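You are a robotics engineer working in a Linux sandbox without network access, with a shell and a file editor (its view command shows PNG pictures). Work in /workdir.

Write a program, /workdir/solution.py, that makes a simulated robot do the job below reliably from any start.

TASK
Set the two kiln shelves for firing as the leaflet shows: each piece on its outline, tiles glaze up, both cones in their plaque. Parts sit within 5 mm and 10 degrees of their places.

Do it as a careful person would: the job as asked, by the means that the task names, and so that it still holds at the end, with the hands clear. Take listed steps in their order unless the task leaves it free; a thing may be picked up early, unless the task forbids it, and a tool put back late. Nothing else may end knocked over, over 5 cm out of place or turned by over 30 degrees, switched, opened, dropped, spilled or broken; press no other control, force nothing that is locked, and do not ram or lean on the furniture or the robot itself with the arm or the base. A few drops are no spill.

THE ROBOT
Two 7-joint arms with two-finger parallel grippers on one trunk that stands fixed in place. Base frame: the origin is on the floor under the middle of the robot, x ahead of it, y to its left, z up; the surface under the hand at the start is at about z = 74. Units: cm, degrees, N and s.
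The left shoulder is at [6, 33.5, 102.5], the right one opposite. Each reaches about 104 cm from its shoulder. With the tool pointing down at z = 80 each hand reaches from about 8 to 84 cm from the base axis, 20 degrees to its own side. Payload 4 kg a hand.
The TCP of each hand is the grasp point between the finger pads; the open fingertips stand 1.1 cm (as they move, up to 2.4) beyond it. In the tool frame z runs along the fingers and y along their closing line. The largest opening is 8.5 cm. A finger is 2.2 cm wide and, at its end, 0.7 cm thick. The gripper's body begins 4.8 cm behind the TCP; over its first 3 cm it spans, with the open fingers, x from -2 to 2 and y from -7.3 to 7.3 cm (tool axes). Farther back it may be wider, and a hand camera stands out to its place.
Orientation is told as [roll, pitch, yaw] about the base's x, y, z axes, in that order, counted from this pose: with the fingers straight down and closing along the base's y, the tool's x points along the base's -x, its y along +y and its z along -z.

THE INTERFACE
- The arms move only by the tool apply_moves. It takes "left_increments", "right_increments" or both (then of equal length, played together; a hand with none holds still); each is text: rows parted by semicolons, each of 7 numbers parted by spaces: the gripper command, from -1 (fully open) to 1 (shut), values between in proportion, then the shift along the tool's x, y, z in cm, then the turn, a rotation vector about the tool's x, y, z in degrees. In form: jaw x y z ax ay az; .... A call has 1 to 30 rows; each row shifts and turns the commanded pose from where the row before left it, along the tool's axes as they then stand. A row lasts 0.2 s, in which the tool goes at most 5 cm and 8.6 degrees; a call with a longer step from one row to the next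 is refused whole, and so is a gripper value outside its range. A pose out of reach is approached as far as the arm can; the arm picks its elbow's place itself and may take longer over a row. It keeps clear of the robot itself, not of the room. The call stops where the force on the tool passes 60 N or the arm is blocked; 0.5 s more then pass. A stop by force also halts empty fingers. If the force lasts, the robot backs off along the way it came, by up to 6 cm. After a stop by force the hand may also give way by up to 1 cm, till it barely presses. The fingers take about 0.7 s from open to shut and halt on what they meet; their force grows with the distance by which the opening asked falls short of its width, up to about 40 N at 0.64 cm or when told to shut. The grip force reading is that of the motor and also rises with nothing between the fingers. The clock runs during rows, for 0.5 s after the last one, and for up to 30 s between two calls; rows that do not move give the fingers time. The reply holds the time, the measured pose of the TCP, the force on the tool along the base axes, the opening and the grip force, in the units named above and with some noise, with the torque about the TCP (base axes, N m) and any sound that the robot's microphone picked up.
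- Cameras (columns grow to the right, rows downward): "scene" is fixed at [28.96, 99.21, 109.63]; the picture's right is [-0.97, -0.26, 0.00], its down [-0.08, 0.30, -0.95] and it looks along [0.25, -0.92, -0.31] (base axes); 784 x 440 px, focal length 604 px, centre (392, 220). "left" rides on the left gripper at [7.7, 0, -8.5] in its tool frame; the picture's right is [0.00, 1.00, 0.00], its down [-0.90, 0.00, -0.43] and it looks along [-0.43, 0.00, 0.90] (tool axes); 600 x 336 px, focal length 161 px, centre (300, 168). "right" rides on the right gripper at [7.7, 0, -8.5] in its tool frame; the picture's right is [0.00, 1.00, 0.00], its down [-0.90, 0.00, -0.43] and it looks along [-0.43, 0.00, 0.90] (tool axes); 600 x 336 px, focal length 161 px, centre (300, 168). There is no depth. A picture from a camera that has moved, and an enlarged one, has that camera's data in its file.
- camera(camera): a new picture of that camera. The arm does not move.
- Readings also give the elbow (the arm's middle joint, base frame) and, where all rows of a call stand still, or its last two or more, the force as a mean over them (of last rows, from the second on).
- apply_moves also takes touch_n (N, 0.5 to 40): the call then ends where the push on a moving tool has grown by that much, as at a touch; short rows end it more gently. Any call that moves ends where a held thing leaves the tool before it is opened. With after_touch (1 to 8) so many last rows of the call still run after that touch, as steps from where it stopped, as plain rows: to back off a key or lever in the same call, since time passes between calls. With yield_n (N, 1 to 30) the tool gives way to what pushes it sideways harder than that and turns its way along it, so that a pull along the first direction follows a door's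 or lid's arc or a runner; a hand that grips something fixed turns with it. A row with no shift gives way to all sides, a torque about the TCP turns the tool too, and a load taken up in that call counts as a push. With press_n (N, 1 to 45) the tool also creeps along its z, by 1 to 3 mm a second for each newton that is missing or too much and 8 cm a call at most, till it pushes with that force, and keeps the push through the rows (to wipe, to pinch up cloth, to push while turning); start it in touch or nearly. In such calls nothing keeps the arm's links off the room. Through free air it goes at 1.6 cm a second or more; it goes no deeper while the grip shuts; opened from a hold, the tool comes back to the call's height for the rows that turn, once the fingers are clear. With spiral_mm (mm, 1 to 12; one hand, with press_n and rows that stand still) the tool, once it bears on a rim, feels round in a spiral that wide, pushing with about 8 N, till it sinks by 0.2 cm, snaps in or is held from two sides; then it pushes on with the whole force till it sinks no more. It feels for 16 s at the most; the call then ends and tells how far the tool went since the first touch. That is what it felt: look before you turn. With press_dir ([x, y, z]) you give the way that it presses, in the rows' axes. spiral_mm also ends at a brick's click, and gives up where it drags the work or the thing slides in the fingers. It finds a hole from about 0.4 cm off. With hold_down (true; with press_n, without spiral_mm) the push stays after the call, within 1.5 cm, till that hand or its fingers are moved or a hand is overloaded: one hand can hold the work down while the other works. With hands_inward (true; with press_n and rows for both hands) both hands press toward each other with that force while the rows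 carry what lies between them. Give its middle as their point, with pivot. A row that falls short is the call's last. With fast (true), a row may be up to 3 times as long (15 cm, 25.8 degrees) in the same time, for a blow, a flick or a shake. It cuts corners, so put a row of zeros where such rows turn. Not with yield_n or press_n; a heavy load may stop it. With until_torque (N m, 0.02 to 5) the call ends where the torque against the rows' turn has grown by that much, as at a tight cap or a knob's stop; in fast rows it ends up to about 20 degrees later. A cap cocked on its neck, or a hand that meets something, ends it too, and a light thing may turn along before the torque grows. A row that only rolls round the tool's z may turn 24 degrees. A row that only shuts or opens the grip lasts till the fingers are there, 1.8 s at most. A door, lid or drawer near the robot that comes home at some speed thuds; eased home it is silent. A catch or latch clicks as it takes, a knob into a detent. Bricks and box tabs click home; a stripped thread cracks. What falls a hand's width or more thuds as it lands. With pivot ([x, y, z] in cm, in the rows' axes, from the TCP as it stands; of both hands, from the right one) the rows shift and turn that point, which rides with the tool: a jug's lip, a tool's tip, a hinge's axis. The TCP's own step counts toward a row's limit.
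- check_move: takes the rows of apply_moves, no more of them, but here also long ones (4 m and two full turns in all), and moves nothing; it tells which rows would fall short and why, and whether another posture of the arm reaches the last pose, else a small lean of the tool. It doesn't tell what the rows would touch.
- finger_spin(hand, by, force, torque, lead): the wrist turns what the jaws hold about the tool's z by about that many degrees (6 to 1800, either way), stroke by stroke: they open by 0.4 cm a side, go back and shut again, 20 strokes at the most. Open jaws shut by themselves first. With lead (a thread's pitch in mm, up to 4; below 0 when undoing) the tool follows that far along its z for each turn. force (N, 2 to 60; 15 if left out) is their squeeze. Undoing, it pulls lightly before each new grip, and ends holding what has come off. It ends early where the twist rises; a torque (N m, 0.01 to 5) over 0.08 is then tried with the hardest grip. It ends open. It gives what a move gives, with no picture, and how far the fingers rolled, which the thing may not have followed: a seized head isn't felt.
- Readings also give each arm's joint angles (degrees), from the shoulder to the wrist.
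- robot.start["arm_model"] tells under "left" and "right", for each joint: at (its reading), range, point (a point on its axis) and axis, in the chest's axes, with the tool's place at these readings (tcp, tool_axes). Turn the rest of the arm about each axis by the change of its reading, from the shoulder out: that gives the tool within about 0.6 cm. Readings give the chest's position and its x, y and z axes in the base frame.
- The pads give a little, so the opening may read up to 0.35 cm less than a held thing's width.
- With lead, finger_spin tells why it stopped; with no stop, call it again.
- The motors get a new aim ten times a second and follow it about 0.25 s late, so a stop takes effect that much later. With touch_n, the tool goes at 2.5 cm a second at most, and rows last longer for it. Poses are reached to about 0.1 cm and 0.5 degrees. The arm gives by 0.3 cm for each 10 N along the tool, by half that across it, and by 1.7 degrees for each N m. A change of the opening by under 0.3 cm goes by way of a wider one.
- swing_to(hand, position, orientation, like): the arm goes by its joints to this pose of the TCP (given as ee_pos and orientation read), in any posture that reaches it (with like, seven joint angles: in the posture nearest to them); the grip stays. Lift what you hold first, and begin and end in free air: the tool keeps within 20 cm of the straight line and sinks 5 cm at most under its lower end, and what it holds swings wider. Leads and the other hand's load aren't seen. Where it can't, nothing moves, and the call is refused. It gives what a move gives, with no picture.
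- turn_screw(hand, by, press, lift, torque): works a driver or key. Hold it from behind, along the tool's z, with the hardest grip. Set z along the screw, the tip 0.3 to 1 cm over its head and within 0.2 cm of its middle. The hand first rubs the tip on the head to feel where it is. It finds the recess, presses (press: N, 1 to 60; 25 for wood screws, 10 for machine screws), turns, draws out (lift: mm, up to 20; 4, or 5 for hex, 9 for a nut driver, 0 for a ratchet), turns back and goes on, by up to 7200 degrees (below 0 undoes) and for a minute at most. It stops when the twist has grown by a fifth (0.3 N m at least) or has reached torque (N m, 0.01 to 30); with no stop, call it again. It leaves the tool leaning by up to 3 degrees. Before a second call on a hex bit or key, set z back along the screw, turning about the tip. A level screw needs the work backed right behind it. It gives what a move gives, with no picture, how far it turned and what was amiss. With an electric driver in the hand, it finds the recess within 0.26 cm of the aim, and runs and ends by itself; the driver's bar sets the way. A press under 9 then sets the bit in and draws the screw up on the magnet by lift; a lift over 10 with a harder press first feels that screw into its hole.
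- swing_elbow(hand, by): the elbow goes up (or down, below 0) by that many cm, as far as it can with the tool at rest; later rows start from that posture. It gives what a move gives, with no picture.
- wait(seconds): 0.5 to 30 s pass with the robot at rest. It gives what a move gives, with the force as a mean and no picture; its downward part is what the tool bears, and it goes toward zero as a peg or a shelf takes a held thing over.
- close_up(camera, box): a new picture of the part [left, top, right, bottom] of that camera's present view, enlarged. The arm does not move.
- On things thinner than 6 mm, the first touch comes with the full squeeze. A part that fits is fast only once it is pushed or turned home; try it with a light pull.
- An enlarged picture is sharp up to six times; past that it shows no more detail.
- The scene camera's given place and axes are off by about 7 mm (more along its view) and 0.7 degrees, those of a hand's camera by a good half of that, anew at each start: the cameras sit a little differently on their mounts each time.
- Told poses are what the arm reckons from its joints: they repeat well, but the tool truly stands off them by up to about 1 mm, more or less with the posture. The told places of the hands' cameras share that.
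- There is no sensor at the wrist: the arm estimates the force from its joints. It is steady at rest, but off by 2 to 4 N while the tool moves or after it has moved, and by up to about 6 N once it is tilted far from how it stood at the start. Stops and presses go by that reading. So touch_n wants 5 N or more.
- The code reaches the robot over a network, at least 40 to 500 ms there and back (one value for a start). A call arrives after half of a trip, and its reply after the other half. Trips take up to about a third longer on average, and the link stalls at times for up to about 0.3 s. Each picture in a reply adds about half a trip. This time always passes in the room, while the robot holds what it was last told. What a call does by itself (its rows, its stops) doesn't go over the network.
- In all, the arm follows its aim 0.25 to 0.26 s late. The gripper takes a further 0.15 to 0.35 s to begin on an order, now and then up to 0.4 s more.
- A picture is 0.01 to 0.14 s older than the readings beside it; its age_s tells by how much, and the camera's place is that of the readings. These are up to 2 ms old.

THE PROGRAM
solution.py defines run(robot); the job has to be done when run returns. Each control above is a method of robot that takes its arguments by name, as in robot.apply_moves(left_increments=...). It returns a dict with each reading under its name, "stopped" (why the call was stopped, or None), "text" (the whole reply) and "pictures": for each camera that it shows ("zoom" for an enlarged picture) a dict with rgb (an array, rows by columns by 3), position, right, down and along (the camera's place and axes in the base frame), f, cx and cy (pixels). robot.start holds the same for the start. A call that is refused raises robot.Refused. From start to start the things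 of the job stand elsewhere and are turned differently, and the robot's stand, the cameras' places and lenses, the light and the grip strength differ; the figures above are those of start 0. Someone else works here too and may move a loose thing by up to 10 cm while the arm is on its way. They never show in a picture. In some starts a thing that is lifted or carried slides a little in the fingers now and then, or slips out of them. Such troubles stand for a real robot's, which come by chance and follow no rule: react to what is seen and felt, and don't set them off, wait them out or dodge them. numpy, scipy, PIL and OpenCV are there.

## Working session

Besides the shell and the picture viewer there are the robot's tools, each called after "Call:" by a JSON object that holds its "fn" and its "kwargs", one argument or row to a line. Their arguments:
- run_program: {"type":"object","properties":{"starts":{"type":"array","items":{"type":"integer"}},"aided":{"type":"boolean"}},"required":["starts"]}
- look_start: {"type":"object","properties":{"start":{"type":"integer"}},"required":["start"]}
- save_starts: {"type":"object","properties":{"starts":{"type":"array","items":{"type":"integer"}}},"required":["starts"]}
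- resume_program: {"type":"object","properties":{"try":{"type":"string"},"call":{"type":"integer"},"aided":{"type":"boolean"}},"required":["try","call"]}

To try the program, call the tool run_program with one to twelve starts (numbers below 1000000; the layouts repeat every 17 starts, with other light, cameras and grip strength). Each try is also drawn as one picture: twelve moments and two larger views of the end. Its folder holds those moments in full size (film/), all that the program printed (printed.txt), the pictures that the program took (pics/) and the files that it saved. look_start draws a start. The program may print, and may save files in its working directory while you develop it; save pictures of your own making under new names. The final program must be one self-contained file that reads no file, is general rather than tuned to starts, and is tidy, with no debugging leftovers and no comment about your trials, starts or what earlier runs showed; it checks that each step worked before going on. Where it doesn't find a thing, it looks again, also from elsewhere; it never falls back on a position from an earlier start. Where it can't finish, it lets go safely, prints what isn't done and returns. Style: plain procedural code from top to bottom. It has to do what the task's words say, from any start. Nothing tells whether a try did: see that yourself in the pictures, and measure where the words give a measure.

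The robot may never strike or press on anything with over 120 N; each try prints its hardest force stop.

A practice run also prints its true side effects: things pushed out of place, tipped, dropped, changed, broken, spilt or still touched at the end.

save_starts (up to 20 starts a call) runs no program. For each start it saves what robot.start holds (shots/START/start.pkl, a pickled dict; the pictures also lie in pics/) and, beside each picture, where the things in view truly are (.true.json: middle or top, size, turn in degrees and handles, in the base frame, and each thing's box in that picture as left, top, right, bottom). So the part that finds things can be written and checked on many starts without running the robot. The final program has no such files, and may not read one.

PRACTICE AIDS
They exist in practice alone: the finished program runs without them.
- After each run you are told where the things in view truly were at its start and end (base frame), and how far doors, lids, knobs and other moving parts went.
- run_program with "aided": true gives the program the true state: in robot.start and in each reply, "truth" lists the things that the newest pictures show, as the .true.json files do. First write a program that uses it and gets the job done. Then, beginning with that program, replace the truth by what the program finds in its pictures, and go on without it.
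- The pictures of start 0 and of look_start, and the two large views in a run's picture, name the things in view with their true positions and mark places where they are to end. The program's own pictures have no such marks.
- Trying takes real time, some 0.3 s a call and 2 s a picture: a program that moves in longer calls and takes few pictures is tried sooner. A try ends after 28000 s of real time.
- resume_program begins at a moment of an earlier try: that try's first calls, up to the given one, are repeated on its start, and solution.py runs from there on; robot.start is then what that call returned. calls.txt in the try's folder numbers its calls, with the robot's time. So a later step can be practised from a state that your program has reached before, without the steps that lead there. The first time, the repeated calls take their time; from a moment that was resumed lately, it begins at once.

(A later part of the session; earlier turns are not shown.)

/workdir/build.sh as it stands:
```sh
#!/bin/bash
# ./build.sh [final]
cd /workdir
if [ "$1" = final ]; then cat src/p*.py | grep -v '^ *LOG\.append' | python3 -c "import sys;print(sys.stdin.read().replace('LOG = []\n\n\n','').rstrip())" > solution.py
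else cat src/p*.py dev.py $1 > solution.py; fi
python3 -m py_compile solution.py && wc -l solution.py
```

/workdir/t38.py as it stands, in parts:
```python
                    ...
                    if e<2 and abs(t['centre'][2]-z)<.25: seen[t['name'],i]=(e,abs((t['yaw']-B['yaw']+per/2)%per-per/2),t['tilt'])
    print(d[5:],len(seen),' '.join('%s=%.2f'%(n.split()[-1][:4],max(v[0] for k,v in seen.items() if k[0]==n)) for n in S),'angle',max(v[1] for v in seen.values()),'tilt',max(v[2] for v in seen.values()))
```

```bash
cd /workdir && sed -i 's/max(v\[0\] for k,v in seen.items() if k\[0\]==n))/max([v[0] for k,v in seen.items() if k[0]==n],default=-1))/' t38.py; python3 t38.py 'runs/053_*'; python3 t38.py 'runs/044_*';python3 t38.py 'runs/043_*'
```

```text
053_start63 16 hexa=0.17 prop=0.21 shel=0.20 line=0.23 oblo=0.05 cone=0.10 plaq=-1.00 angle 1.0 tilt 0
053_start64 15 hexa=0.14 prop=0.17 shel=0.10 line=0.15 oblo=0.02 cone=-1.00 plaq=-1.00 angle 0.0 tilt 0
053_start65 15 hexa=0.15 prop=0.16 shel=0.10 line=0.16 oblo=0.11 cone=-1.00 plaq=-1.00 angle 1.0 tilt 0
053_start66 17 hexa=0.16 prop=0.17 shel=0.00 line=0.02 oblo=0.12 cone=0.10 plaq=-1.00 angle 1.0 tilt 0
053_start67 15 hexa=0.16 prop=0.19 shel=0.00 line=0.08 oblo=0.06 cone=-1.00 plaq=-1.00 angle 1.0 tilt 0
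053_start68 16 hexa=0.10 prop=0.18 shel=0.14 line=0.03 oblo=0.17 cone=0.18 plaq=-1.00 angle 1.0 tilt 0
053_start69 15 hexa=0.15 prop=0.27 shel=0.14 line=0.09 oblo=0.03 cone=-1.00 plaq=-1.00 angle 1.0 tilt 0
053_start70 16 hexa=0.08 prop=0.25 shel=0.10 line=0.21 oblo=0.00 cone=0.20 plaq=-1.00 angle 1.0 tilt 0
053_start71 15 hexa=0.15 prop=0.20 shel=0.10 line=0.14 oblo=0.16 cone=-1.00 plaq=-1.00 angle 1.0 tilt 0
053_start72 16 hexa=0.21 prop=0.13 shel=0.00 line=0.03 oblo=0.03 cone=0.20 plaq=-1.00 angle 1.0 tilt 0
053_start73 17 hexa=0.16 prop=0.17 shel=0.10 line=0.21 oblo=0.21 cone=0.05 plaq=-1.00 angle 1.0 tilt 0
053_start74 17 hexa=0.12 prop=0.16 shel=0.10 line=0.24 oblo=0.20 cone=0.20 plaq=-1.00 angle 1.0 tilt 0
044_start51 16 hexa=0.22 prop=0.23 shel=0.14 line=0.20 oblo=0.13 cone=0.32 plaq=-1.00 angle 1.0 tilt 0
044_start52 15 hexa=0.11 prop=0.22 shel=0.10 line=0.05 oblo=0.16 cone=-1.00 plaq=-1.00 angle 1.0 tilt 0
044_start53 15 hexa=0.10 prop=0.13 shel=0.14 line=0.21 oblo=0.22 cone=-1.00 plaq=-1.00 angle 0.0 tilt 0
044_start54 16 hexa=0.15 prop=0.15 shel=0.10 line=0.22 oblo=0.13 cone=0.20 plaq=-1.00 angle 1.0 tilt 0
044_start55 16 hexa=0.20 prop=0.18 shel=0.10 line=0.25 oblo=0.25 cone=0.16 plaq=-1.00 angle 1.0 tilt 0
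044_start56 15 hexa=0.19 prop=0.12 shel=0.10 line=0.02 oblo=0.08 cone=-1.00 plaq=-1.00 angle 1.0 tilt 0
044_start57 18 hexa=0.14 prop=0.23 shel=0.00 line=0.16 oblo=0.09 cone=0.25 plaq=-1.00 angle 1.0 tilt 0
044_start58 17 hexa=0.22 prop=0.22 shel=0.14 line=0.15 oblo=0.17 cone=0.17 plaq=-1.00 angle 1.0 tilt 0
044_start59 16 hexa=0.19 prop=0.22 shel=0.14 line=0.03 oblo=0.22 cone=-1.00 plaq=-1.00 angle 1.0 tilt 0
044_start60 18 hexa=0.16 prop=0.14 shel=0.14 line=0.17 oblo=0.29 cone=0.18 plaq=-1.00 angle 1.0 tilt 0
044_start61 16 hexa=0.18 prop=0.20 shel=0.14 line=0.17 oblo=0.26 cone=0.23 plaq=-1.00 angle 1.0 tilt 0
044_start62 16 hexa=0.16 prop=0.17 shel=0.14 line=0.02 oblo=0.13 cone=0.28 plaq=-1.00 angle 0.0 tilt 0
043_start51 16 hexa=0.16 prop=0.23 shel=0.14 line=0.12 oblo=0.02 cone=0.20 plaq=-1.00 angle 1.0 tilt 0
043_start53 15 hexa=0.17 prop=0.10 shel=0.22 line=0.14 oblo=0.10 cone=-1.00 plaq=-1.00 angle 0.0 tilt 0
043_start54 16 hexa=0.17 prop=0.13 shel=0.10 line=0.14 oblo=0.17 cone=0.28 plaq=-1.00 angle 1.0 tilt 0
043_start55 16 hexa=0.23 prop=0.26 shel=0.10 line=0.06 oblo=0.14 cone=0.35 plaq=-1.00 angle 1.0 tilt 0
043_start60 18 hexa=0.17 prop=0.26 shel=0.20 line=0.27 oblo=0.16 cone=0.21 plaq=-1.00 angle 0.0 tilt 0
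043_start62 17 hexa=0.17 prop=0.13 shel=0.00 line=0.22 oblo=0.13 cone=0.50 plaq=-1.00 angle 3.0 tilt 0
043_start76 15 hexa=0.14 prop=0.17 shel=0.14 line=0.02 oblo=0.02 cone=-1.00 plaq=-1.00 angle 1.0 tilt 0
043_start77 17 hexa=0.24 prop=0.18 shel=0.10 line=0.20 oblo=0.07 cone=0.18 plaq=-1.00 angle 0.0 tilt 0
043_start78 17 hexa=0.13 prop=0.20 shel=0.14 line=0.13 oblo=0.11 cone=0.23 plaq=-1.00 angle 1.0 tilt 0
043_start79 17 hexa=0.22 prop=0.12 shel=0.10 line=0.16 oblo=0.13 cone=0.20 plaq=-1.00 angle 1.0 tilt 0
043_start80 16 hexa=0.19 prop=0.10 shel=0.14 line=0.23 oblo=0.15 cone=0.36 plaq=-1.00 angle 1.0 tilt 0
043_start85 16 hexa=0.16 prop=0.23 shel=0.14 line=0.03 oblo=0.16 cone=0.43 plaq=-1.00 angle 1.0 tilt 0
```

```bash
cd /workdir && ./build.sh final && awk 'length>120' solution.py; grep -n "LOG\|pickle\|open(" solution.py; cat src/p1_geom.py | head -40; cat src/p2_things.py src/p3_move.py
```

```text
2076 solution.py
"""Loads two kiln shelves as the leaflet shows: hexagons, props, upper shelf, plaque, tiles and cones.

The hand cameras find every piece. Each one is looked at before it is picked, again in the fingers over
its outline, and once more after it is let go. Both hands together carry the upper shelf.
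"""
from contextlib import suppress
from functools import lru_cache
from itertools import product

import cv2
import numpy as np
from scipy.optimize import nnls
from scipy.spatial import ConvexHull
from scipy.spatial.transform import Rotation

# ---------------------------------------------------------------- poses (4 x 4 matrices; cm and degrees)

UP = np.array([0.0, 0.0, 1.0])
inv = np.linalg.inv
norm = np.linalg.norm


def pose(x=0.0, y=0.0, z=0.0, yaw=0.0, pitch=0.0, roll=0.0):
    T = np.eye(4)
    T[:3, :3] = Rotation.from_euler("xyz", [roll, pitch, yaw], degrees=True).as_matrix()
    T[:3, 3] = x, y, z
    return T


def twist(v):
    """The pose of a shift and a rotation vector."""
    T = np.eye(4)
    T[:3, :3] = Rotation.from_rotvec(v[3:], degrees=True).as_matrix()
    T[:3, 3] = v[:3]
    return T


def untwist(T):
    return np.r_[T[:3, 3], Rotation.from_matrix(T[:3, :3]).as_rotvec(degrees=True)]

# ---------------------------------------------------------------- the kit (origins at the middle of the foot)

def dots(segments, spacing):
    """Points along the segments, with the segments' directions."""
    points, ways = [], []
    for a, b in segments:
        n = max(1, round(norm(b - a) / spacing) - 1)
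        points += [a + (b - a) * (k + 1) / (n + 1) for k in range(n)]
        ways += [(b - a) / norm(b - a)] * n
    return np.array(points).reshape(-1, 3), np.array(ways).reshape(-1, 3)


def shape(solids, edges=(), lines=(), bevels=(), rims=(), feet=(), spacing=0.3, **facts):
    """A form: its solids, and what to look for in pictures.

    Lines are drawn ones, bevels show only in outline, rims are brighter on their inner side and feet darker."""
    groups = edges, lines, bevels, rims, feet
    points, ways = dots([segment for group in groups for segment in group], spacing)
    sort = np.repeat(["edge", "line", "bevel", "rim", "foot"], [len(dots(group, spacing)[0]) for group in groups])
    return {"solids": solids, "opaque": solids, "painted": [s["corners"] for s in solids],
            "glazed": False, "flat": False, "points": points, "ways": ways, "sort": sort, **facts}


def shelf_shape(length, width, height, outlines):
    top = rect(length, width, height)
    lines = [line for outline in outlines for line in ring(outline + height * UP)]
    return shape([solid(top, rect(length, width, 0))], rims=ring(top), lines=lines, spacing=0.7,
                 size=(length, width, height), turns=2)


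def tile_shape(foot, top, **facts):
    """A bare wall up to the rim, then glaze, with a bevel from the brow to the top."""
    rim, brow = foot + 0.72 * UP, foot + 0.88 * UP
    return shape([solid(foot, brow, top)], bevels=ring(brow) + ring(top), rims=ring(rim), feet=ring(foot),
                 painted=[np.vstack([rim, top])], glazed=True, flat=True, bites=[BITE], **facts)


HEXAGON_SPOTS = [(0, 3.342), (0, -3.342), *product((5.786, -5.786), [0]), *product((5.786, -5.786), (6.684, -6.684))]
PROP_SPOTS = list(product((11.77, -11.77), (5.586, -5.586)))
LINER_SPOTS = [(8.278, 4.19), (-8.278, -4.19)]
OBLONG_SPOTS = [(8.278, -3.591), (-8.278, 3.591)]
POCKET_SPOTS = [(2.8, 0), (-2.8, 0)]
BITE = 0.12
STAND_HEIGHT = 3.5
STAND_BARS = [(2.7, 9.3, STAND_HEIGHT, 7), (2.7, 9.3, STAND_HEIGHT, -7), (12, 3.1, 1.8, 0)]
PROP = rect(2.69, 2.69, 0), rect(2.69, 2.69, 5.05)
PLAQUE = rect(11.2, 3.4, 0), rect(11.2, 3.4, 1.2)
POCKETS = [edge for s in POCKET_SPOTS for edge in ring(rect(3.34, 2.74, 1.2, *s)) + ring(rect(2.94, 2.34, 1, *s))]
CARD = np.array([[15.2, 21.05, 26.5], [0, 21.05, 0.3], [0, -21.05, 0.3], [15.2, -21.05, 26.5]])
CONE_BASE = rect(2.77, 2.17, 0), rect(2.77, 2.17, 1.92)
CONE_SPIRE = polygon(3, 0.77, 1.92, 0.11), polygon(3, 0.26, 6.18, 0.6)

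# turns: how many ways round it fits. holds: the camera's side and the width between the fingers.
# bites: the fingertips' height over its foot. slack: how far from its middle it may be held.
FORMS = {
    "bottom shelf": shelf_shape(30, 22, 2.2, [polygon(6, 3.077, 0, *s) for s in HEXAGON_SPOTS]
                                + [rect(3.04, 3.04, 0, *s) for s in PROP_SPOTS]),
    "upper shelf": shelf_shape(28, 15, 1.5, [rect(3.64, 11.42, 0)] + [rect(10.42, 2.14, 0, *s) for s in LINER_SPOTS]
                               + [rect(10.42, 5.335, 0, *s) for s in OBLONG_SPOTS]),
    "hexagon": tile_shape(polygon(6, 2.91, 0), polygon(6, 2.81, 1.03),
                          turns=6, holds=[(a, 5.08) for a in range(0, 360, 60)], slack=[0]),
    "liner": tile_shape(rect(10.12, 1.86, 0), rect(9.94, 1.68, 1.03),
                        turns=2, holds=[(0, 1.9), (180, 1.9)], slack=[0, 2, -2, 3.8, -3.8]),
    "oblong": tile_shape(rect(10.12, 5.04, 0), rect(9.94, 4.86, 1.03),
                         turns=2, holds=[(0, 5.08), (180, 5.08)], slack=[0, 2, -2]),
    "prop": shape([solid(*PROP)], prism(*PROP) + ring(polygon(12, 0.66, 5.05)),
                  turns=4, holds=[(a, 2.8) for a in range(0, 360, 90)], bites=[2.0, 3.0], slack=[0]),
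    "plaque": shape([solid(*PLAQUE)], prism(*PLAQUE) + POCKETS, opaque=[solid(PLAQUE[0], PLAQUE[0] + UP)],
                    flat=True, turns=2, holds=[(0, 3.4), (180, 3.4)], bites=[BITE], slack=[0, 2, -2]),
    "cone": shape([solid(*CONE_BASE), solid(*CONE_SPIRE)], prism(*CONE_BASE) + prism(*CONE_SPIRE)[3:], spacing=0.2,
                  turns=1, holds=[(0, 2.2), (180, 2.2), (90, 2.8), (270, 2.8)], bites=[1.05], slack=[0]),
    "stand": shape([solid(rect(a, b, 0, x), rect(a, b, top, x)) for a, b, top, x in STAND_BARS]),
    "leaflet": shape([solid(rect(20.4, 42.1, 0, 10.2), CARD)], rims=ring(CARD)[:3], spacing=1.5),
    "wall": shape([solid(rect(4, 300, 0, 22.2), rect(4, 300, 80, 22.2))]),
}

# What each kind of piece goes on, and where on it.
SEATS = {
    "hexagon": ("bottom shelf", [pose(*s, 2.2) for s in HEXAGON_SPOTS]),
    "prop": ("bottom shelf", [pose(*s, 2.2) for s in PROP_SPOTS]),
    "upper shelf": ("bottom shelf", [pose(z=7.28)]),
    "plaque": ("upper shelf", [pose(z=1.5, yaw=90)]),
    "liner": ("upper shelf", [pose(*s, 1.5) for s in LINER_SPOTS]),
    "oblong": ("upper shelf", [pose(*s, 1.5) for s in OBLONG_SPOTS]),
    "cone": ("plaque", [pose(*s, 0.52) for s in POCKET_SPOTS]),
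}
PIECES = ("prop", "plaque", "cone", "oblong", "liner", "hexagon")
POSTURES = {"upright": pose(), "upside down": pose(roll=180), "left up": pose(roll=90), "right up": pose(roll=-90),
            "back up": pose(pitch=90), "front up": pose(pitch=-90)}


def corners_of(kind):
    return FORMS[kind]["solids"][0]["corners"]


def radius_of(kind):
    return norm(corners_of(kind)[:, :2], axis=1).max()


def middle_of(kind, T):
    return carry(T, (corners_of(kind).min(axis=0) + corners_of(kind).max(axis=0)) / 2)


def resting(kind, posture):
    """The pose of a piece that lies over the origin in that posture."""
    turn = POSTURES[posture]
    return moved(turn, -np.r_[middle_of(kind, turn)[:2], carry(turn, corners_of(kind))[:, 2].min()])


def posture_of(kind, T):
    """The posture into which a piece so turned would settle."""
    return max(POSTURES, key=lambda name: POSTURES[name][2, :3] @ (T[2, :3] / np.ptp(corners_of(kind), axis=0)))


# ---------------------------------------------------------------- the robot

SIDE = {"left": 1, "right": -1}
UPPER_ARM, FOREARM, WRIST_TO_TCP = 42.1, 31.4, 31.0
EASY_POSTURE = [-36, 27, 0, 84, 0, 69, 36]
FULL_GAP = 8.5
HAND_BODY = [solid(rect(6, 6, -5.85), polygon(8, 4.8, -11), polygon(8, 4.8, -35), rect(3, 4, -8.5, -5)),
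             solid(rect(6, 6, -12.5, 7), rect(3, 5, -7, 8))]


def fingertip(gap):
    """How far the fingertips stand beyond the TCP."""
    return np.sqrt(5.75 ** 2 - (gap / 2 - 0.57) ** 2) - 3.3


@lru_cache(None)
def hand_solids(gap):
    """Both fingers with their links, then the palm and, last, the camera; in the tool's frame."""
    g, tip = gap / 2, fingertip(gap)
    bars = [(1.1, (g, tip), (g + 0.75, tip), (g, tip - 3.8), (g + 0.75, tip - 3.8)),
            (0.9, (g + 0.3, tip - 1.4), (g + 1.4, tip - 1.9), (g + 3.1, tip - 4.9), (g + 3.1, tip - 5.6),
             (g + 0.3, tip - 5)),
            (1.95, (g + 0.15, tip - 4.2), (g + 0.8, tip - 3.8), (g + 1.4, tip - 4.5), (2.2, -8), (0.7, -7.4)),
            (1.4, (g + 2, tip - 5), (g + 3.1, tip - 5), (6.9, -8.5), (6.2, -9.4), (3, -9))]
    finger = [solid([[s * half, y, z] for y, z in corners for s in (1, -1)]) for half, *corners in bars]
    return finger + placed(pose(yaw=180), finger) + HAND_BODY


@lru_cache(None)
def finger_ribs(gap):
    """The narrow, rounded ribs on the backs of the fingertips; in the tool's frame."""
    sections = [rect(1.3, thick, fingertip(gap) - back, 0, (gap + thick) / 2)
                for thick, back in ((0.9, 0.2), (1.3, 0.7), (1.3, 2))]
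    return [solid(*sections), *placed(pose(yaw=180), [solid(*sections)])]


def hand_at(T, gap):
    return placed(T, hand_solids(round(min(gap, FULL_GAP), 1)))


# ---------------------------------------------------------------- what is known so far

ARMS = {hand: {"mount": np.eye(4), "load": [], "asked": FULL_GAP, "missed": []} for hand in SIDE}
TABLE = {"z": 74.0}
THINGS = []
CHECKS = {}


def all_of(kind):
    return [thing for thing in THINGS if thing["kind"] == kind]


def the(kind):
    return next(iter(all_of(kind)), None)


def set_pose(thing, T):
    """A thing's bulk reaches down to the table: what is clear of it can be lowered there from above."""
    solids = placed(T, FORMS[thing["kind"]]["solids"])
    bulk = [solid(s["corners"] + 0.1 * UP, s["corners"] * [1, 1, 0]) for s in solids]
    thing.update(T=T, solids=solids, bulk=bulk)


def remember(kind, T, **facts):
    """Lost: not seen where it was. Astray: not flat on its foot. Seat: the place that it was seen to sit on."""
    THINGS.append({"kind": kind, "lost": False, "astray": False, "seat": None,
                   "checked": False, "inspected": False, **facts})
    set_pose(THINGS[-1], T)
    return THINGS[-1]


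def foot_of(thing):
    return levels(thing["solids"])[0]


def top_of(thing):
    return levels(thing["solids"])[1]


def others(*things):
    return [other for other in THINGS if not any(other is thing for thing in things)]


def load_on(thing):
    """What is seated on this thing."""
    return [other for other in THINGS if other["seat"] is not None and SEATS[other["kind"]][0] == thing["kind"]]


def set_pose_with_load(thing, T):
    for other in load_on(thing):
        set_pose_with_load(other, T @ inv(thing["T"]) @ other["T"])
    set_pose(thing, T)


def unseat(piece):
    for thing in (*load_on(piece), piece):
        thing.update(seat=None, checked=False)


def forget(*things):
    THINGS[:] = others(*things)


def seats_of(kinds):
    return [(kind, seat) for kind in kinds for seat in range(len(SEATS[kind][1]))]


def empty_seats(kinds):
    taken = [(thing["kind"], thing["seat"]) for thing in THINGS if not thing["lost"]]
    return [place for place in seats_of(kinds) if place not in taken]


def solids_of(things):
    return [s for thing in things for s in thing["solids"]]


# ---------------------------------------------------------------- moving the arms

def take_readings(reply):
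    for hand, arm in ARMS.items():
        arm["at"] = pose(*reply[hand + "_ee_pos"], *reply[hand + "_orientation"][::-1]) @ pose(pitch=180)
        arm["gap"] = reply[hand + "_finger_gap"]
        arm["force"] = np.array(reply[hand + "_contact_force"])
        arm["joints"] = reply[hand + "_joint angles"]
        arm["elbow"] = np.array(reply[hand + "_elbow"])


def shoulder(hand):
    return np.array([6.0, 33.5 * SIDE[hand], 102.5])


def raised_elbow(hand, T):
    """Where the wrist is for this tool pose, and the elbow at its highest."""
    wrist = T[:3, 3] - WRIST_TO_TCP * T[:3, 2]
    span = norm(wrist - shoulder(hand))
    along = (wrist - shoulder(hand)) / span
    over = UP - along * along[2]
    cosine = min(1, (UPPER_ARM ** 2 + span ** 2 - FOREARM ** 2) / (2 * UPPER_ARM * span))
    return wrist, shoulder(hand) + UPPER_ARM * (cosine * along + np.sqrt(1 - cosine ** 2) * over / norm(over))


def strain(hand, T, leeway=0.0):
    """A cost for how near this pose takes the arm to the ends of its joints; infinite beyond them."""
    wrist, elbow = raised_elbow(hand, T)
    span = norm(wrist - shoulder(hand))
    forearm = (wrist - elbow) / norm(wrist - elbow)
    outward = heading(bearing(wrist - shoulder(hand)))
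    inward = outward * forearm[2] - UP * (forearm @ outward)
    bend = np.degrees(np.arctan2(inward @ T[:3, 2], forearm @ T[:3, 2]))
    turn = abs(bearing(forearm @ T[:3, :3]))
    trunk = np.hypot(wrist[0] - 6, max(0, SIDE[hand] * wrist[1] - 5, -SIDE[hand] * wrist[1] - 40))
    if not (27 - leeway < span < 72 + leeway / 2 and 8 - 10 * leeway < bend < 112 and turn < 155 + 5 * leeway
            and trunk > 17 - 2 * leeway):
        return np.inf
    if any(np.abs(T - missed).max() < 1 and np.abs(T - missed)[:3, :3].max() < 0.1 for missed in ARMS[hand]["missed"]):
        return np.inf
    return max(0, span - 67, 33 - span, 22 - trunk) + max(0, 25 - bend, bend - 100) / 4 + (turn / 90) ** 3


def leg(hand, A, B, pace=1.0):
    """The poses, one for each row, from A to B. The hand turns the way that its last joint allows."""
    a, b = tool_numbers(A), tool_numbers(B)
    for numbers, T in ((a, A), (b, B)):
        outward = bearing(raised_elbow(hand, T)[0] - shoulder(hand))
        if apart(T, ARMS[hand]["aim"]).max() < 1:
            outward -= SIDE[hand] * ARMS[hand]["joints"][6]
        numbers[3] = outward + wrap(numbers[3] - outward)
    if abs(wrap(b[3] - a[3])) < 15:
        b[3] = a[3] + wrap(b[3] - a[3])
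    rows = int(np.ceil(max(norm(b[:3] - a[:3]) / 4.8, norm(b[3:] - a[3:]) / 7.5, 0.01) / pace))
    return [tool_pose(*(a + (b - a) * (k + 1) / rows)) for k in range(rows)]


def through(hand, *poses, pace=1.0):
    """The rows from where the hand is through these poses."""
    stops = [ARMS[hand]["aim"], *poses]
    return [T for A, B in zip(stops, stops[1:]) for T in leg(hand, A, B, pace)]


def increments(paths):
    """Each hand's path, written as rows."""
    texts = {}
    for hand, path in paths.items():
        jaw = np.clip(1 - 2 * ARMS[hand]["asked"] / FULL_GAP, -1, 1)
        steps = [untwist(inv(A) @ B) for A, B in zip([ARMS[hand]["aim"], *path], path)]
        texts[hand + "_increments"] = ";".join(" ".join(f"{v:.4f}" for v in [jaw, *step]) for step in steps)
    return texts


def play(robot, paths, **options):
    """Move each hand along its path. Tells whether all of them got to the end."""
    for first in range(0, max(map(len, paths.values())), 30):
        parts = {hand: path[first:first + 30] for hand, path in paths.items()}
        try:
            reply = robot.apply_moves(**increments(parts), **options)
        except robot.Refused:
            return False
        take_readings(reply)
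        cut_short = bool(reply["stopped"]) or "out of reach" in reply["text"]
        for hand, part in parts.items():
            arm = ARMS[hand]
            if hand + " hand out of reach" in reply["text"]:
                arm["missed"].append(paths[hand][-1])
            share = 1 if cut_short else 0 if len(paths) == 2 else 0.3
            arm["aim"] = part[-1] @ twist(share * untwist(inv(part[-1]) @ arm["at"]))
        if cut_short:
            return False
    return True


def go(robot, hand, *poses, pace=1.0, **options):
    return play(robot, {hand: through(hand, *poses, pace=pace)}, **options)


def set_gap(robot, hand, gap):
    ARMS[hand]["asked"] = gap
    return play(robot, {hand: [ARMS[hand]["aim"]] * 3})


def gaps_to(solids, things):
    """How near the solids come to each of the things."""
    if not things:
        return np.zeros(0)
    gaps = distances(solids, [s for thing in things for s in thing["bulk"]]).min(axis=0)
    return np.minimum.reduceat(gaps, np.cumsum([0] + [len(thing["bulk"]) for thing in things[:-1]]))


def way_cost(hand, stops, gap):
    """A cost for going through these poses, which grows steeply when the way is tight or out of reach."""
    path = [T for A, B in zip(stops, stops[1:]) for T in leg(hand, A, B, 0.5)]
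    effort = np.minimum([strain(hand, T, leeway=1) for T in path], 90).max()
    room = 1.5
    for T in path:
        body, load = hand_at(T, gap), placed(T, ARMS[hand]["load"])
        # A tall piece needs more room, since it may slide down to the fingertips.
        sag = max(0, levels(load[:1])[1] - levels(body)[0] - 1) if load else 0
        room = min([room, *gaps_to(body + placed(pose(z=-sag), load), THINGS)])
        if room < 0.1:
            break
    return effort + np.interp(room, (0, 0.5, 1.5), (200, 30, 0)) + 0.05 * len(path)


def travel(robot, hand, goal, gap=None):
    """Rise no higher than is needed to clear everything, cross over, and come down to the goal."""
    arm = ARMS[hand]
    start = arm["aim"]
    arm["asked"] = arm["asked"] if gap is None else gap
    middle = (start[:3, 3] + goal[:3, 3]) / 2
    easy = shoulder(hand) + 58 * heading(bearing(middle - shoulder(hand)))
    plumb = [tool_pose(*tool_numbers(T)[:4]) for T in (start, goal)]
    detours = [[], [(start, middle)], [(goal, middle)], [(start, easy), (goal, easy)], [(T, middle) for T in plumb]]
    lowest = max(goal[2, 3], min(start[2, 3], TABLE["z"] + 18))
    best, least = None, np.inf
    for slanting, extra, detour in product((False, True), (0, 1.5, 3, 4.5, 6, 8, 11, 15), detours):
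        cost = extra + 2 * len(detour) + 12 * slanting
        if cost < least:
            spots = [(start, start[:3, 3]), *detour, (goal, goal[:3, 3])]
            stops = [moved(T, np.r_[spot[:2], lowest + extra] - T[:3, 3]) for T, spot in spots]
            if slanting or start[2, 3] > stops[0][2, 3]:
                stops[0] = start
            cost += way_cost(hand, stops, max(arm["asked"], arm["gap"]))
            if cost < least:
                best, least = stops, cost
    return go(robot, hand, best[0], *best, goal, goal)


def lift_elbow(robot, hand):
    sag = raised_elbow(hand, ARMS[hand]["at"])[1][2] - ARMS[hand]["elbow"][2]
    if sag > 1.5:
        with suppress(robot.Refused):
            take_readings(robot.swing_elbow(hand=hand, by=float(sag)))


def twisted(hand):
    """Whether the arm has drifted into a posture that leaves its joints little room."""
    joints = np.array(ARMS[hand]["joints"])
    return joints[1] < 0 or np.abs(joints[[0, 2, 4]]).max() > 105


def park(robot, hand):
    """Bring the hand to its place at the side, with the arm in its easy posture."""
    arm, rest = ARMS[hand], tool_pose(45, 62 * SIDE[hand], TABLE["z"] + 24, 0)
    if apart(arm["aim"], rest)[0] > 2:
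        lift_elbow(robot, hand)
        travel(robot, hand, rest)
    if (twisted(hand) or apart(arm["aim"], rest)[0] > 2) and arm["at"][2, 3] > TABLE["z"] + 18:
        with suppress(robot.Refused):
            place = rest[:3, 3].tolist()
            take_readings(robot.swing_to(hand=hand, position=place, orientation=[0, 0, 180], like=EASY_POSTURE))
            arm.update(aim=arm["at"], missed=[])


def take_turn(robot, hand):
    """Get the other hand out of the way, and this arm's elbow up."""
    park(robot, "left" if hand == "right" else "right")
    if twisted(hand):
        park(robot, hand)
    lift_elbow(robot, hand)
```

```bash
cd /workdir && cat src/p8_shelf.py
```

```text
# ---------------------------------------------------------------- the upper shelf, pressed between both hands

STANDOFF = 0.7
SQUEEZE = 1.3
SHELF_LIFT = 3.2


def shelf_holds():
    """The ways to set parted fingers against a side of the shelf. Leaning, they reach a little under it."""
    length, width, _ = FORMS["upper shelf"]["size"]
    fingers = [(5, 0, 1.9), (5, 0, 1.2), (2.5, 0, 1.9), (2.5, 0, 1.2),
               *product([4], (9, -9), [1.7]), *product([2.5], (19, -19), [1.6])]
    for side, lean, camera, (gap, roll, depth) in product((0, 90, 180, 270), (12, 7, 2), (1, -1), fingers):
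        edge = heading(side) * (width if side % 180 else length) / 2
        G = tool_pose(*edge, side + 90 + 90 * camera, camera * lean) @ pose(roll=roll)
        cost = (12 - lean) / 2 + (camera < 0) + 4 * (1.9 - depth) + (5 - gap) + abs(roll) / 8 + 2 * bool(side % 180)
        yield {"side": side, "camera": camera, "gap": gap, "cost": cost,
               "G": G @ pose(-1.1 * camera, 0, depth - fingertip(gap))}


def held_at(S, hold, inward=0.0):
    return S @ moved(hold["G"], -inward * heading(hold["side"]))


def glide(A, B, rows):
    step = untwist(inv(A) @ B)
    return [A @ twist(step * s * s * (3 - 2 * s)) for s in np.arange(1, rows + 1) / rows]


def shelf_stops(start, goal):
    high = goal[2, 3] + SHELF_LIFT
    return [start, moved(start, (high - start[2, 3]) * UP), moved(goal, SHELF_LIFT * UP), goal]


def arm_line(hand, T):
    wrist, elbow = raised_elbow(hand, T)
    joints = [shoulder(hand), elbow, wrist, T[:3, 3] - 12 * T[:3, 2]]
    return np.vstack([np.linspace(a, b, 10) for a, b in zip(joints, joints[1:])])


def hand_options(hand, route, things):
    """The holds with which this hand can follow the shelf along the route."""
    for hold in shelf_holds():
        poses = [held_at(S, hold) for S in route]
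        cost = hold["cost"] + max(strain(hand, T) for T in poses)
        if cost < np.inf:
            spots = [*poses[::3], poses[-1], *(held_at(S, hold, -STANDOFF) for S in (route[0], route[-1]))]
            near, blockers = crowding(gaps_to([s for T in spots for s in hand_at(T, hold["gap"])], things), things)
            if near < np.inf:
                lines = np.array([arm_line(hand, T) for T in poses])
                yield {**hold, "cost": cost + near, "blockers": blockers, "arm": lines}


def plan_shelf(shelf, refused):
    """The cheapest goal and pair of holds by which both hands can carry the shelf onto the props, or None."""
    plans = []
    for g, goal in enumerate(seat_poses("upper shelf", 0)):
        stops = shelf_stops(shelf["T"], goal)
        route = [*stops[:2], *glide(*stops[1:3], 8), goal]
        plans += [{"goal": goal, "left": a, "right": b, "cost": a["cost"] + b["cost"],
                   "blockers": a["blockers"] + b["blockers"],
                   "name": (g, a["side"], a["camera"], b["camera"])}
                  for a, b in product(*(hand_options(hand, route, others(shelf)) for hand in SIDE))
                  if abs(a["side"] - b["side"]) == 180]
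    best, least = None, np.inf
    for plan in sorted(plans, key=lambda p: p["cost"]):
        if plan["cost"] >= least:
            break
        between = norm(plan["left"]["arm"][:, :, None] - plan["right"]["arm"][:, None], axis=3).min()
        cost = plan["cost"] + 2 * max(0, 18 - between) + 10 * refused.count(plan["name"])
        hands = (hand_at(plan[hand]["G"], plan[hand]["gap"]) for hand in SIDE)
        if between > 11 and cost < least and distances(*hands).min() > 2:
            sites = [held_at(S, plan[hand])[:3, 3] for S in (shelf["T"], plan["goal"]) for hand in SIDE]
            best, least = {**plan, "sites": sites}, cost
    return best


def go_both(robot, goals, rows=5):
    return play(robot, {hand: glide(ARMS[hand]["aim"], T, rows) + [T] for hand, T in goals.items()})


def shelf_paths(stops):
    """Both hands' rows for taking what is between them through these poses."""
    path = [S for A, B in zip(stops, stops[1:]) for S in glide(A, B, int(np.clip(apart(A, B) @ [0.7, 0.2], 8, 45)))]
    return {hand: [S @ inv(stops[0]) @ arm["aim"] for S in path] for hand, arm in ARMS.items()}


def see_shelf(robot, shelf):
    """Look at the shelf with both hands. Tells whether it is about where it was thought to be."""
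    views = [look(robot, hand) for hand in SIDE]
    T, share = refine_widely(views, "upper shelf", shelf["T"], (1, 1, 0.5, 2, 2, 3))
    LOG.append(("see shelf", untwist(inv(shelf["T"]) @ T).round(2), round(share, 2)))
    if share > 0.5:
        set_pose(shelf, T)
    return share > 0.5


def move_shelf(robot, shelf, aim):
    """Take the held shelf to that pose. Tells whether the arms got there."""
    held = inv(ARMS["left"]["aim"]) @ shelf["T"]
    arrived = play(robot, shelf_paths([shelf["T"], aim]))
    set_pose(shelf, ARMS["left"]["aim"] @ held)
    return arrived


def open_hands(robot, plan, shelf):
    """Ease the pressure on both sides alike, so that the shelf stays put, then step away and up."""
    go_both(robot, {hand: arm["at"] for hand, arm in ARMS.items()})
    go_both(robot, {hand: moved(arm["aim"], STANDOFF * shelf["T"][:3, :3] @ heading(plan[hand]["side"]))
                    for hand, arm in ARMS.items()})
    go_both(robot, {hand: moved(arm["aim"], HOVER * UP) for hand, arm in ARMS.items()})


def reach_shelf(robot, shelf, plan):
    """Bring both hands over their holds. Tells whether the shelf and the room round it are still as planned."""
    before = shelf["T"]
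    for hand in SIDE:
        park(robot, hand)
    for hand in sorted(SIDE, key=lambda h: -held_at(before, plan[h])[0, 3]):
        lift_elbow(robot, hand)
        if not travel(robot, hand, moved(held_at(before, plan[hand], -STANDOFF), (HOVER + 1) * UP), plan[hand]["gap"]):
            return False
    for hand in SIDE:
        study(look(robot, hand))
    shelf["lost"] = not see_shelf(robot, shelf)
    beside = [s for hand in SIDE for s in hand_at(held_at(shelf["T"], plan[hand], -STANDOFF), plan[hand]["gap"])]
    return not any(s["lost"] for s in shelves()) and gaps_to(beside, others(shelf)).min() > 0.15


def press_shelf(robot, shelf, plan):
    """Lower both hands beside the shelf and press on it. Tells whether it is held and the arms can carry it."""
    for hand in SIDE:
        beside = held_at(shelf["T"], plan[hand], -STANDOFF)
        over = moved(beside, HOVER * UP)
        if not go(robot, hand, over, over, beside, beside, touch_n=10):
            return False
    go_both(robot, {hand: held_at(shelf["T"], plan[hand], SQUEEZE) for hand in SIDE}, 8)
    pressure = np.mean([ARMS[hand]["force"] @ shelf["T"][:3, :3] @ heading(plan[hand]["side"]) for hand in SIDE])
    paths = shelf_paths(shelf_stops(shelf["T"], plan["goal"]))
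    report = robot.check_move(**increments({hand: path[::-3][::-1] for hand, path in paths.items()}))
    LOG.append(("pressure", pressure, report["text"]))
    return pressure > 10 and "every row is in reach" in report["text"]


def carry_shelf(robot, shelf, plan):
    """Carry the held shelf onto the props, looking at it on the way. If it does not follow, take it back."""
    stops = shelf_stops(shelf["T"], plan["goal"])
    for k, aim in enumerate([stops[1], stops[2], moved(stops[3], UP)]):
        seen = move_shelf(robot, shelf, aim) and see_shelf(robot, shelf)
        if not (seen and np.all(apart(shelf["T"], aim) < (1.5, 8))):
            for back in stops[k::-1]:
                move_shelf(robot, shelf, back)
            return
    move_shelf(robot, shelf, moved(stops[3], -0.3 * UP))
    set_pose(shelf, stops[3])


def set_upper_shelf(robot):
    """Get the upper shelf onto the props. Tells whether it sits right."""
    shelf, refused = the("upper shelf"), []
    for _ in range(10):
        plan = shelves_in_place(robot) and plan_shelf(shelf, refused)
        if not plan:
            return False
        if plan["blockers"]:
            refused += [] if clear_way(robot, plan) else [plan["name"]]
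            continue
        if reach_shelf(robot, shelf, plan):
            if press_shelf(robot, shelf, plan):
                carry_shelf(robot, shelf, plan)
            open_hands(robot, plan, shelf)
            shelf["lost"] = not see_shelf(robot, shelf)
            if not shelf["lost"] and sits(shelf, 0, 0.3, 2):
                set_pose(shelf, pose(*shelf["T"][:2, 3], plan["goal"][2, 3], bearing(shelf["T"][:, 0])))
                shelf["seat"] = 0
                return True
        refused.append(plan["name"])
    return False
```

```bash
cd /workdir && cp solution.py final_054.py && rm -rf src_bak_054 && cp -r src src_bak_054 && md5sum solution.py
```

```text
af6e41825d890fa7ffcdbe715464ecc9  solution.py
```

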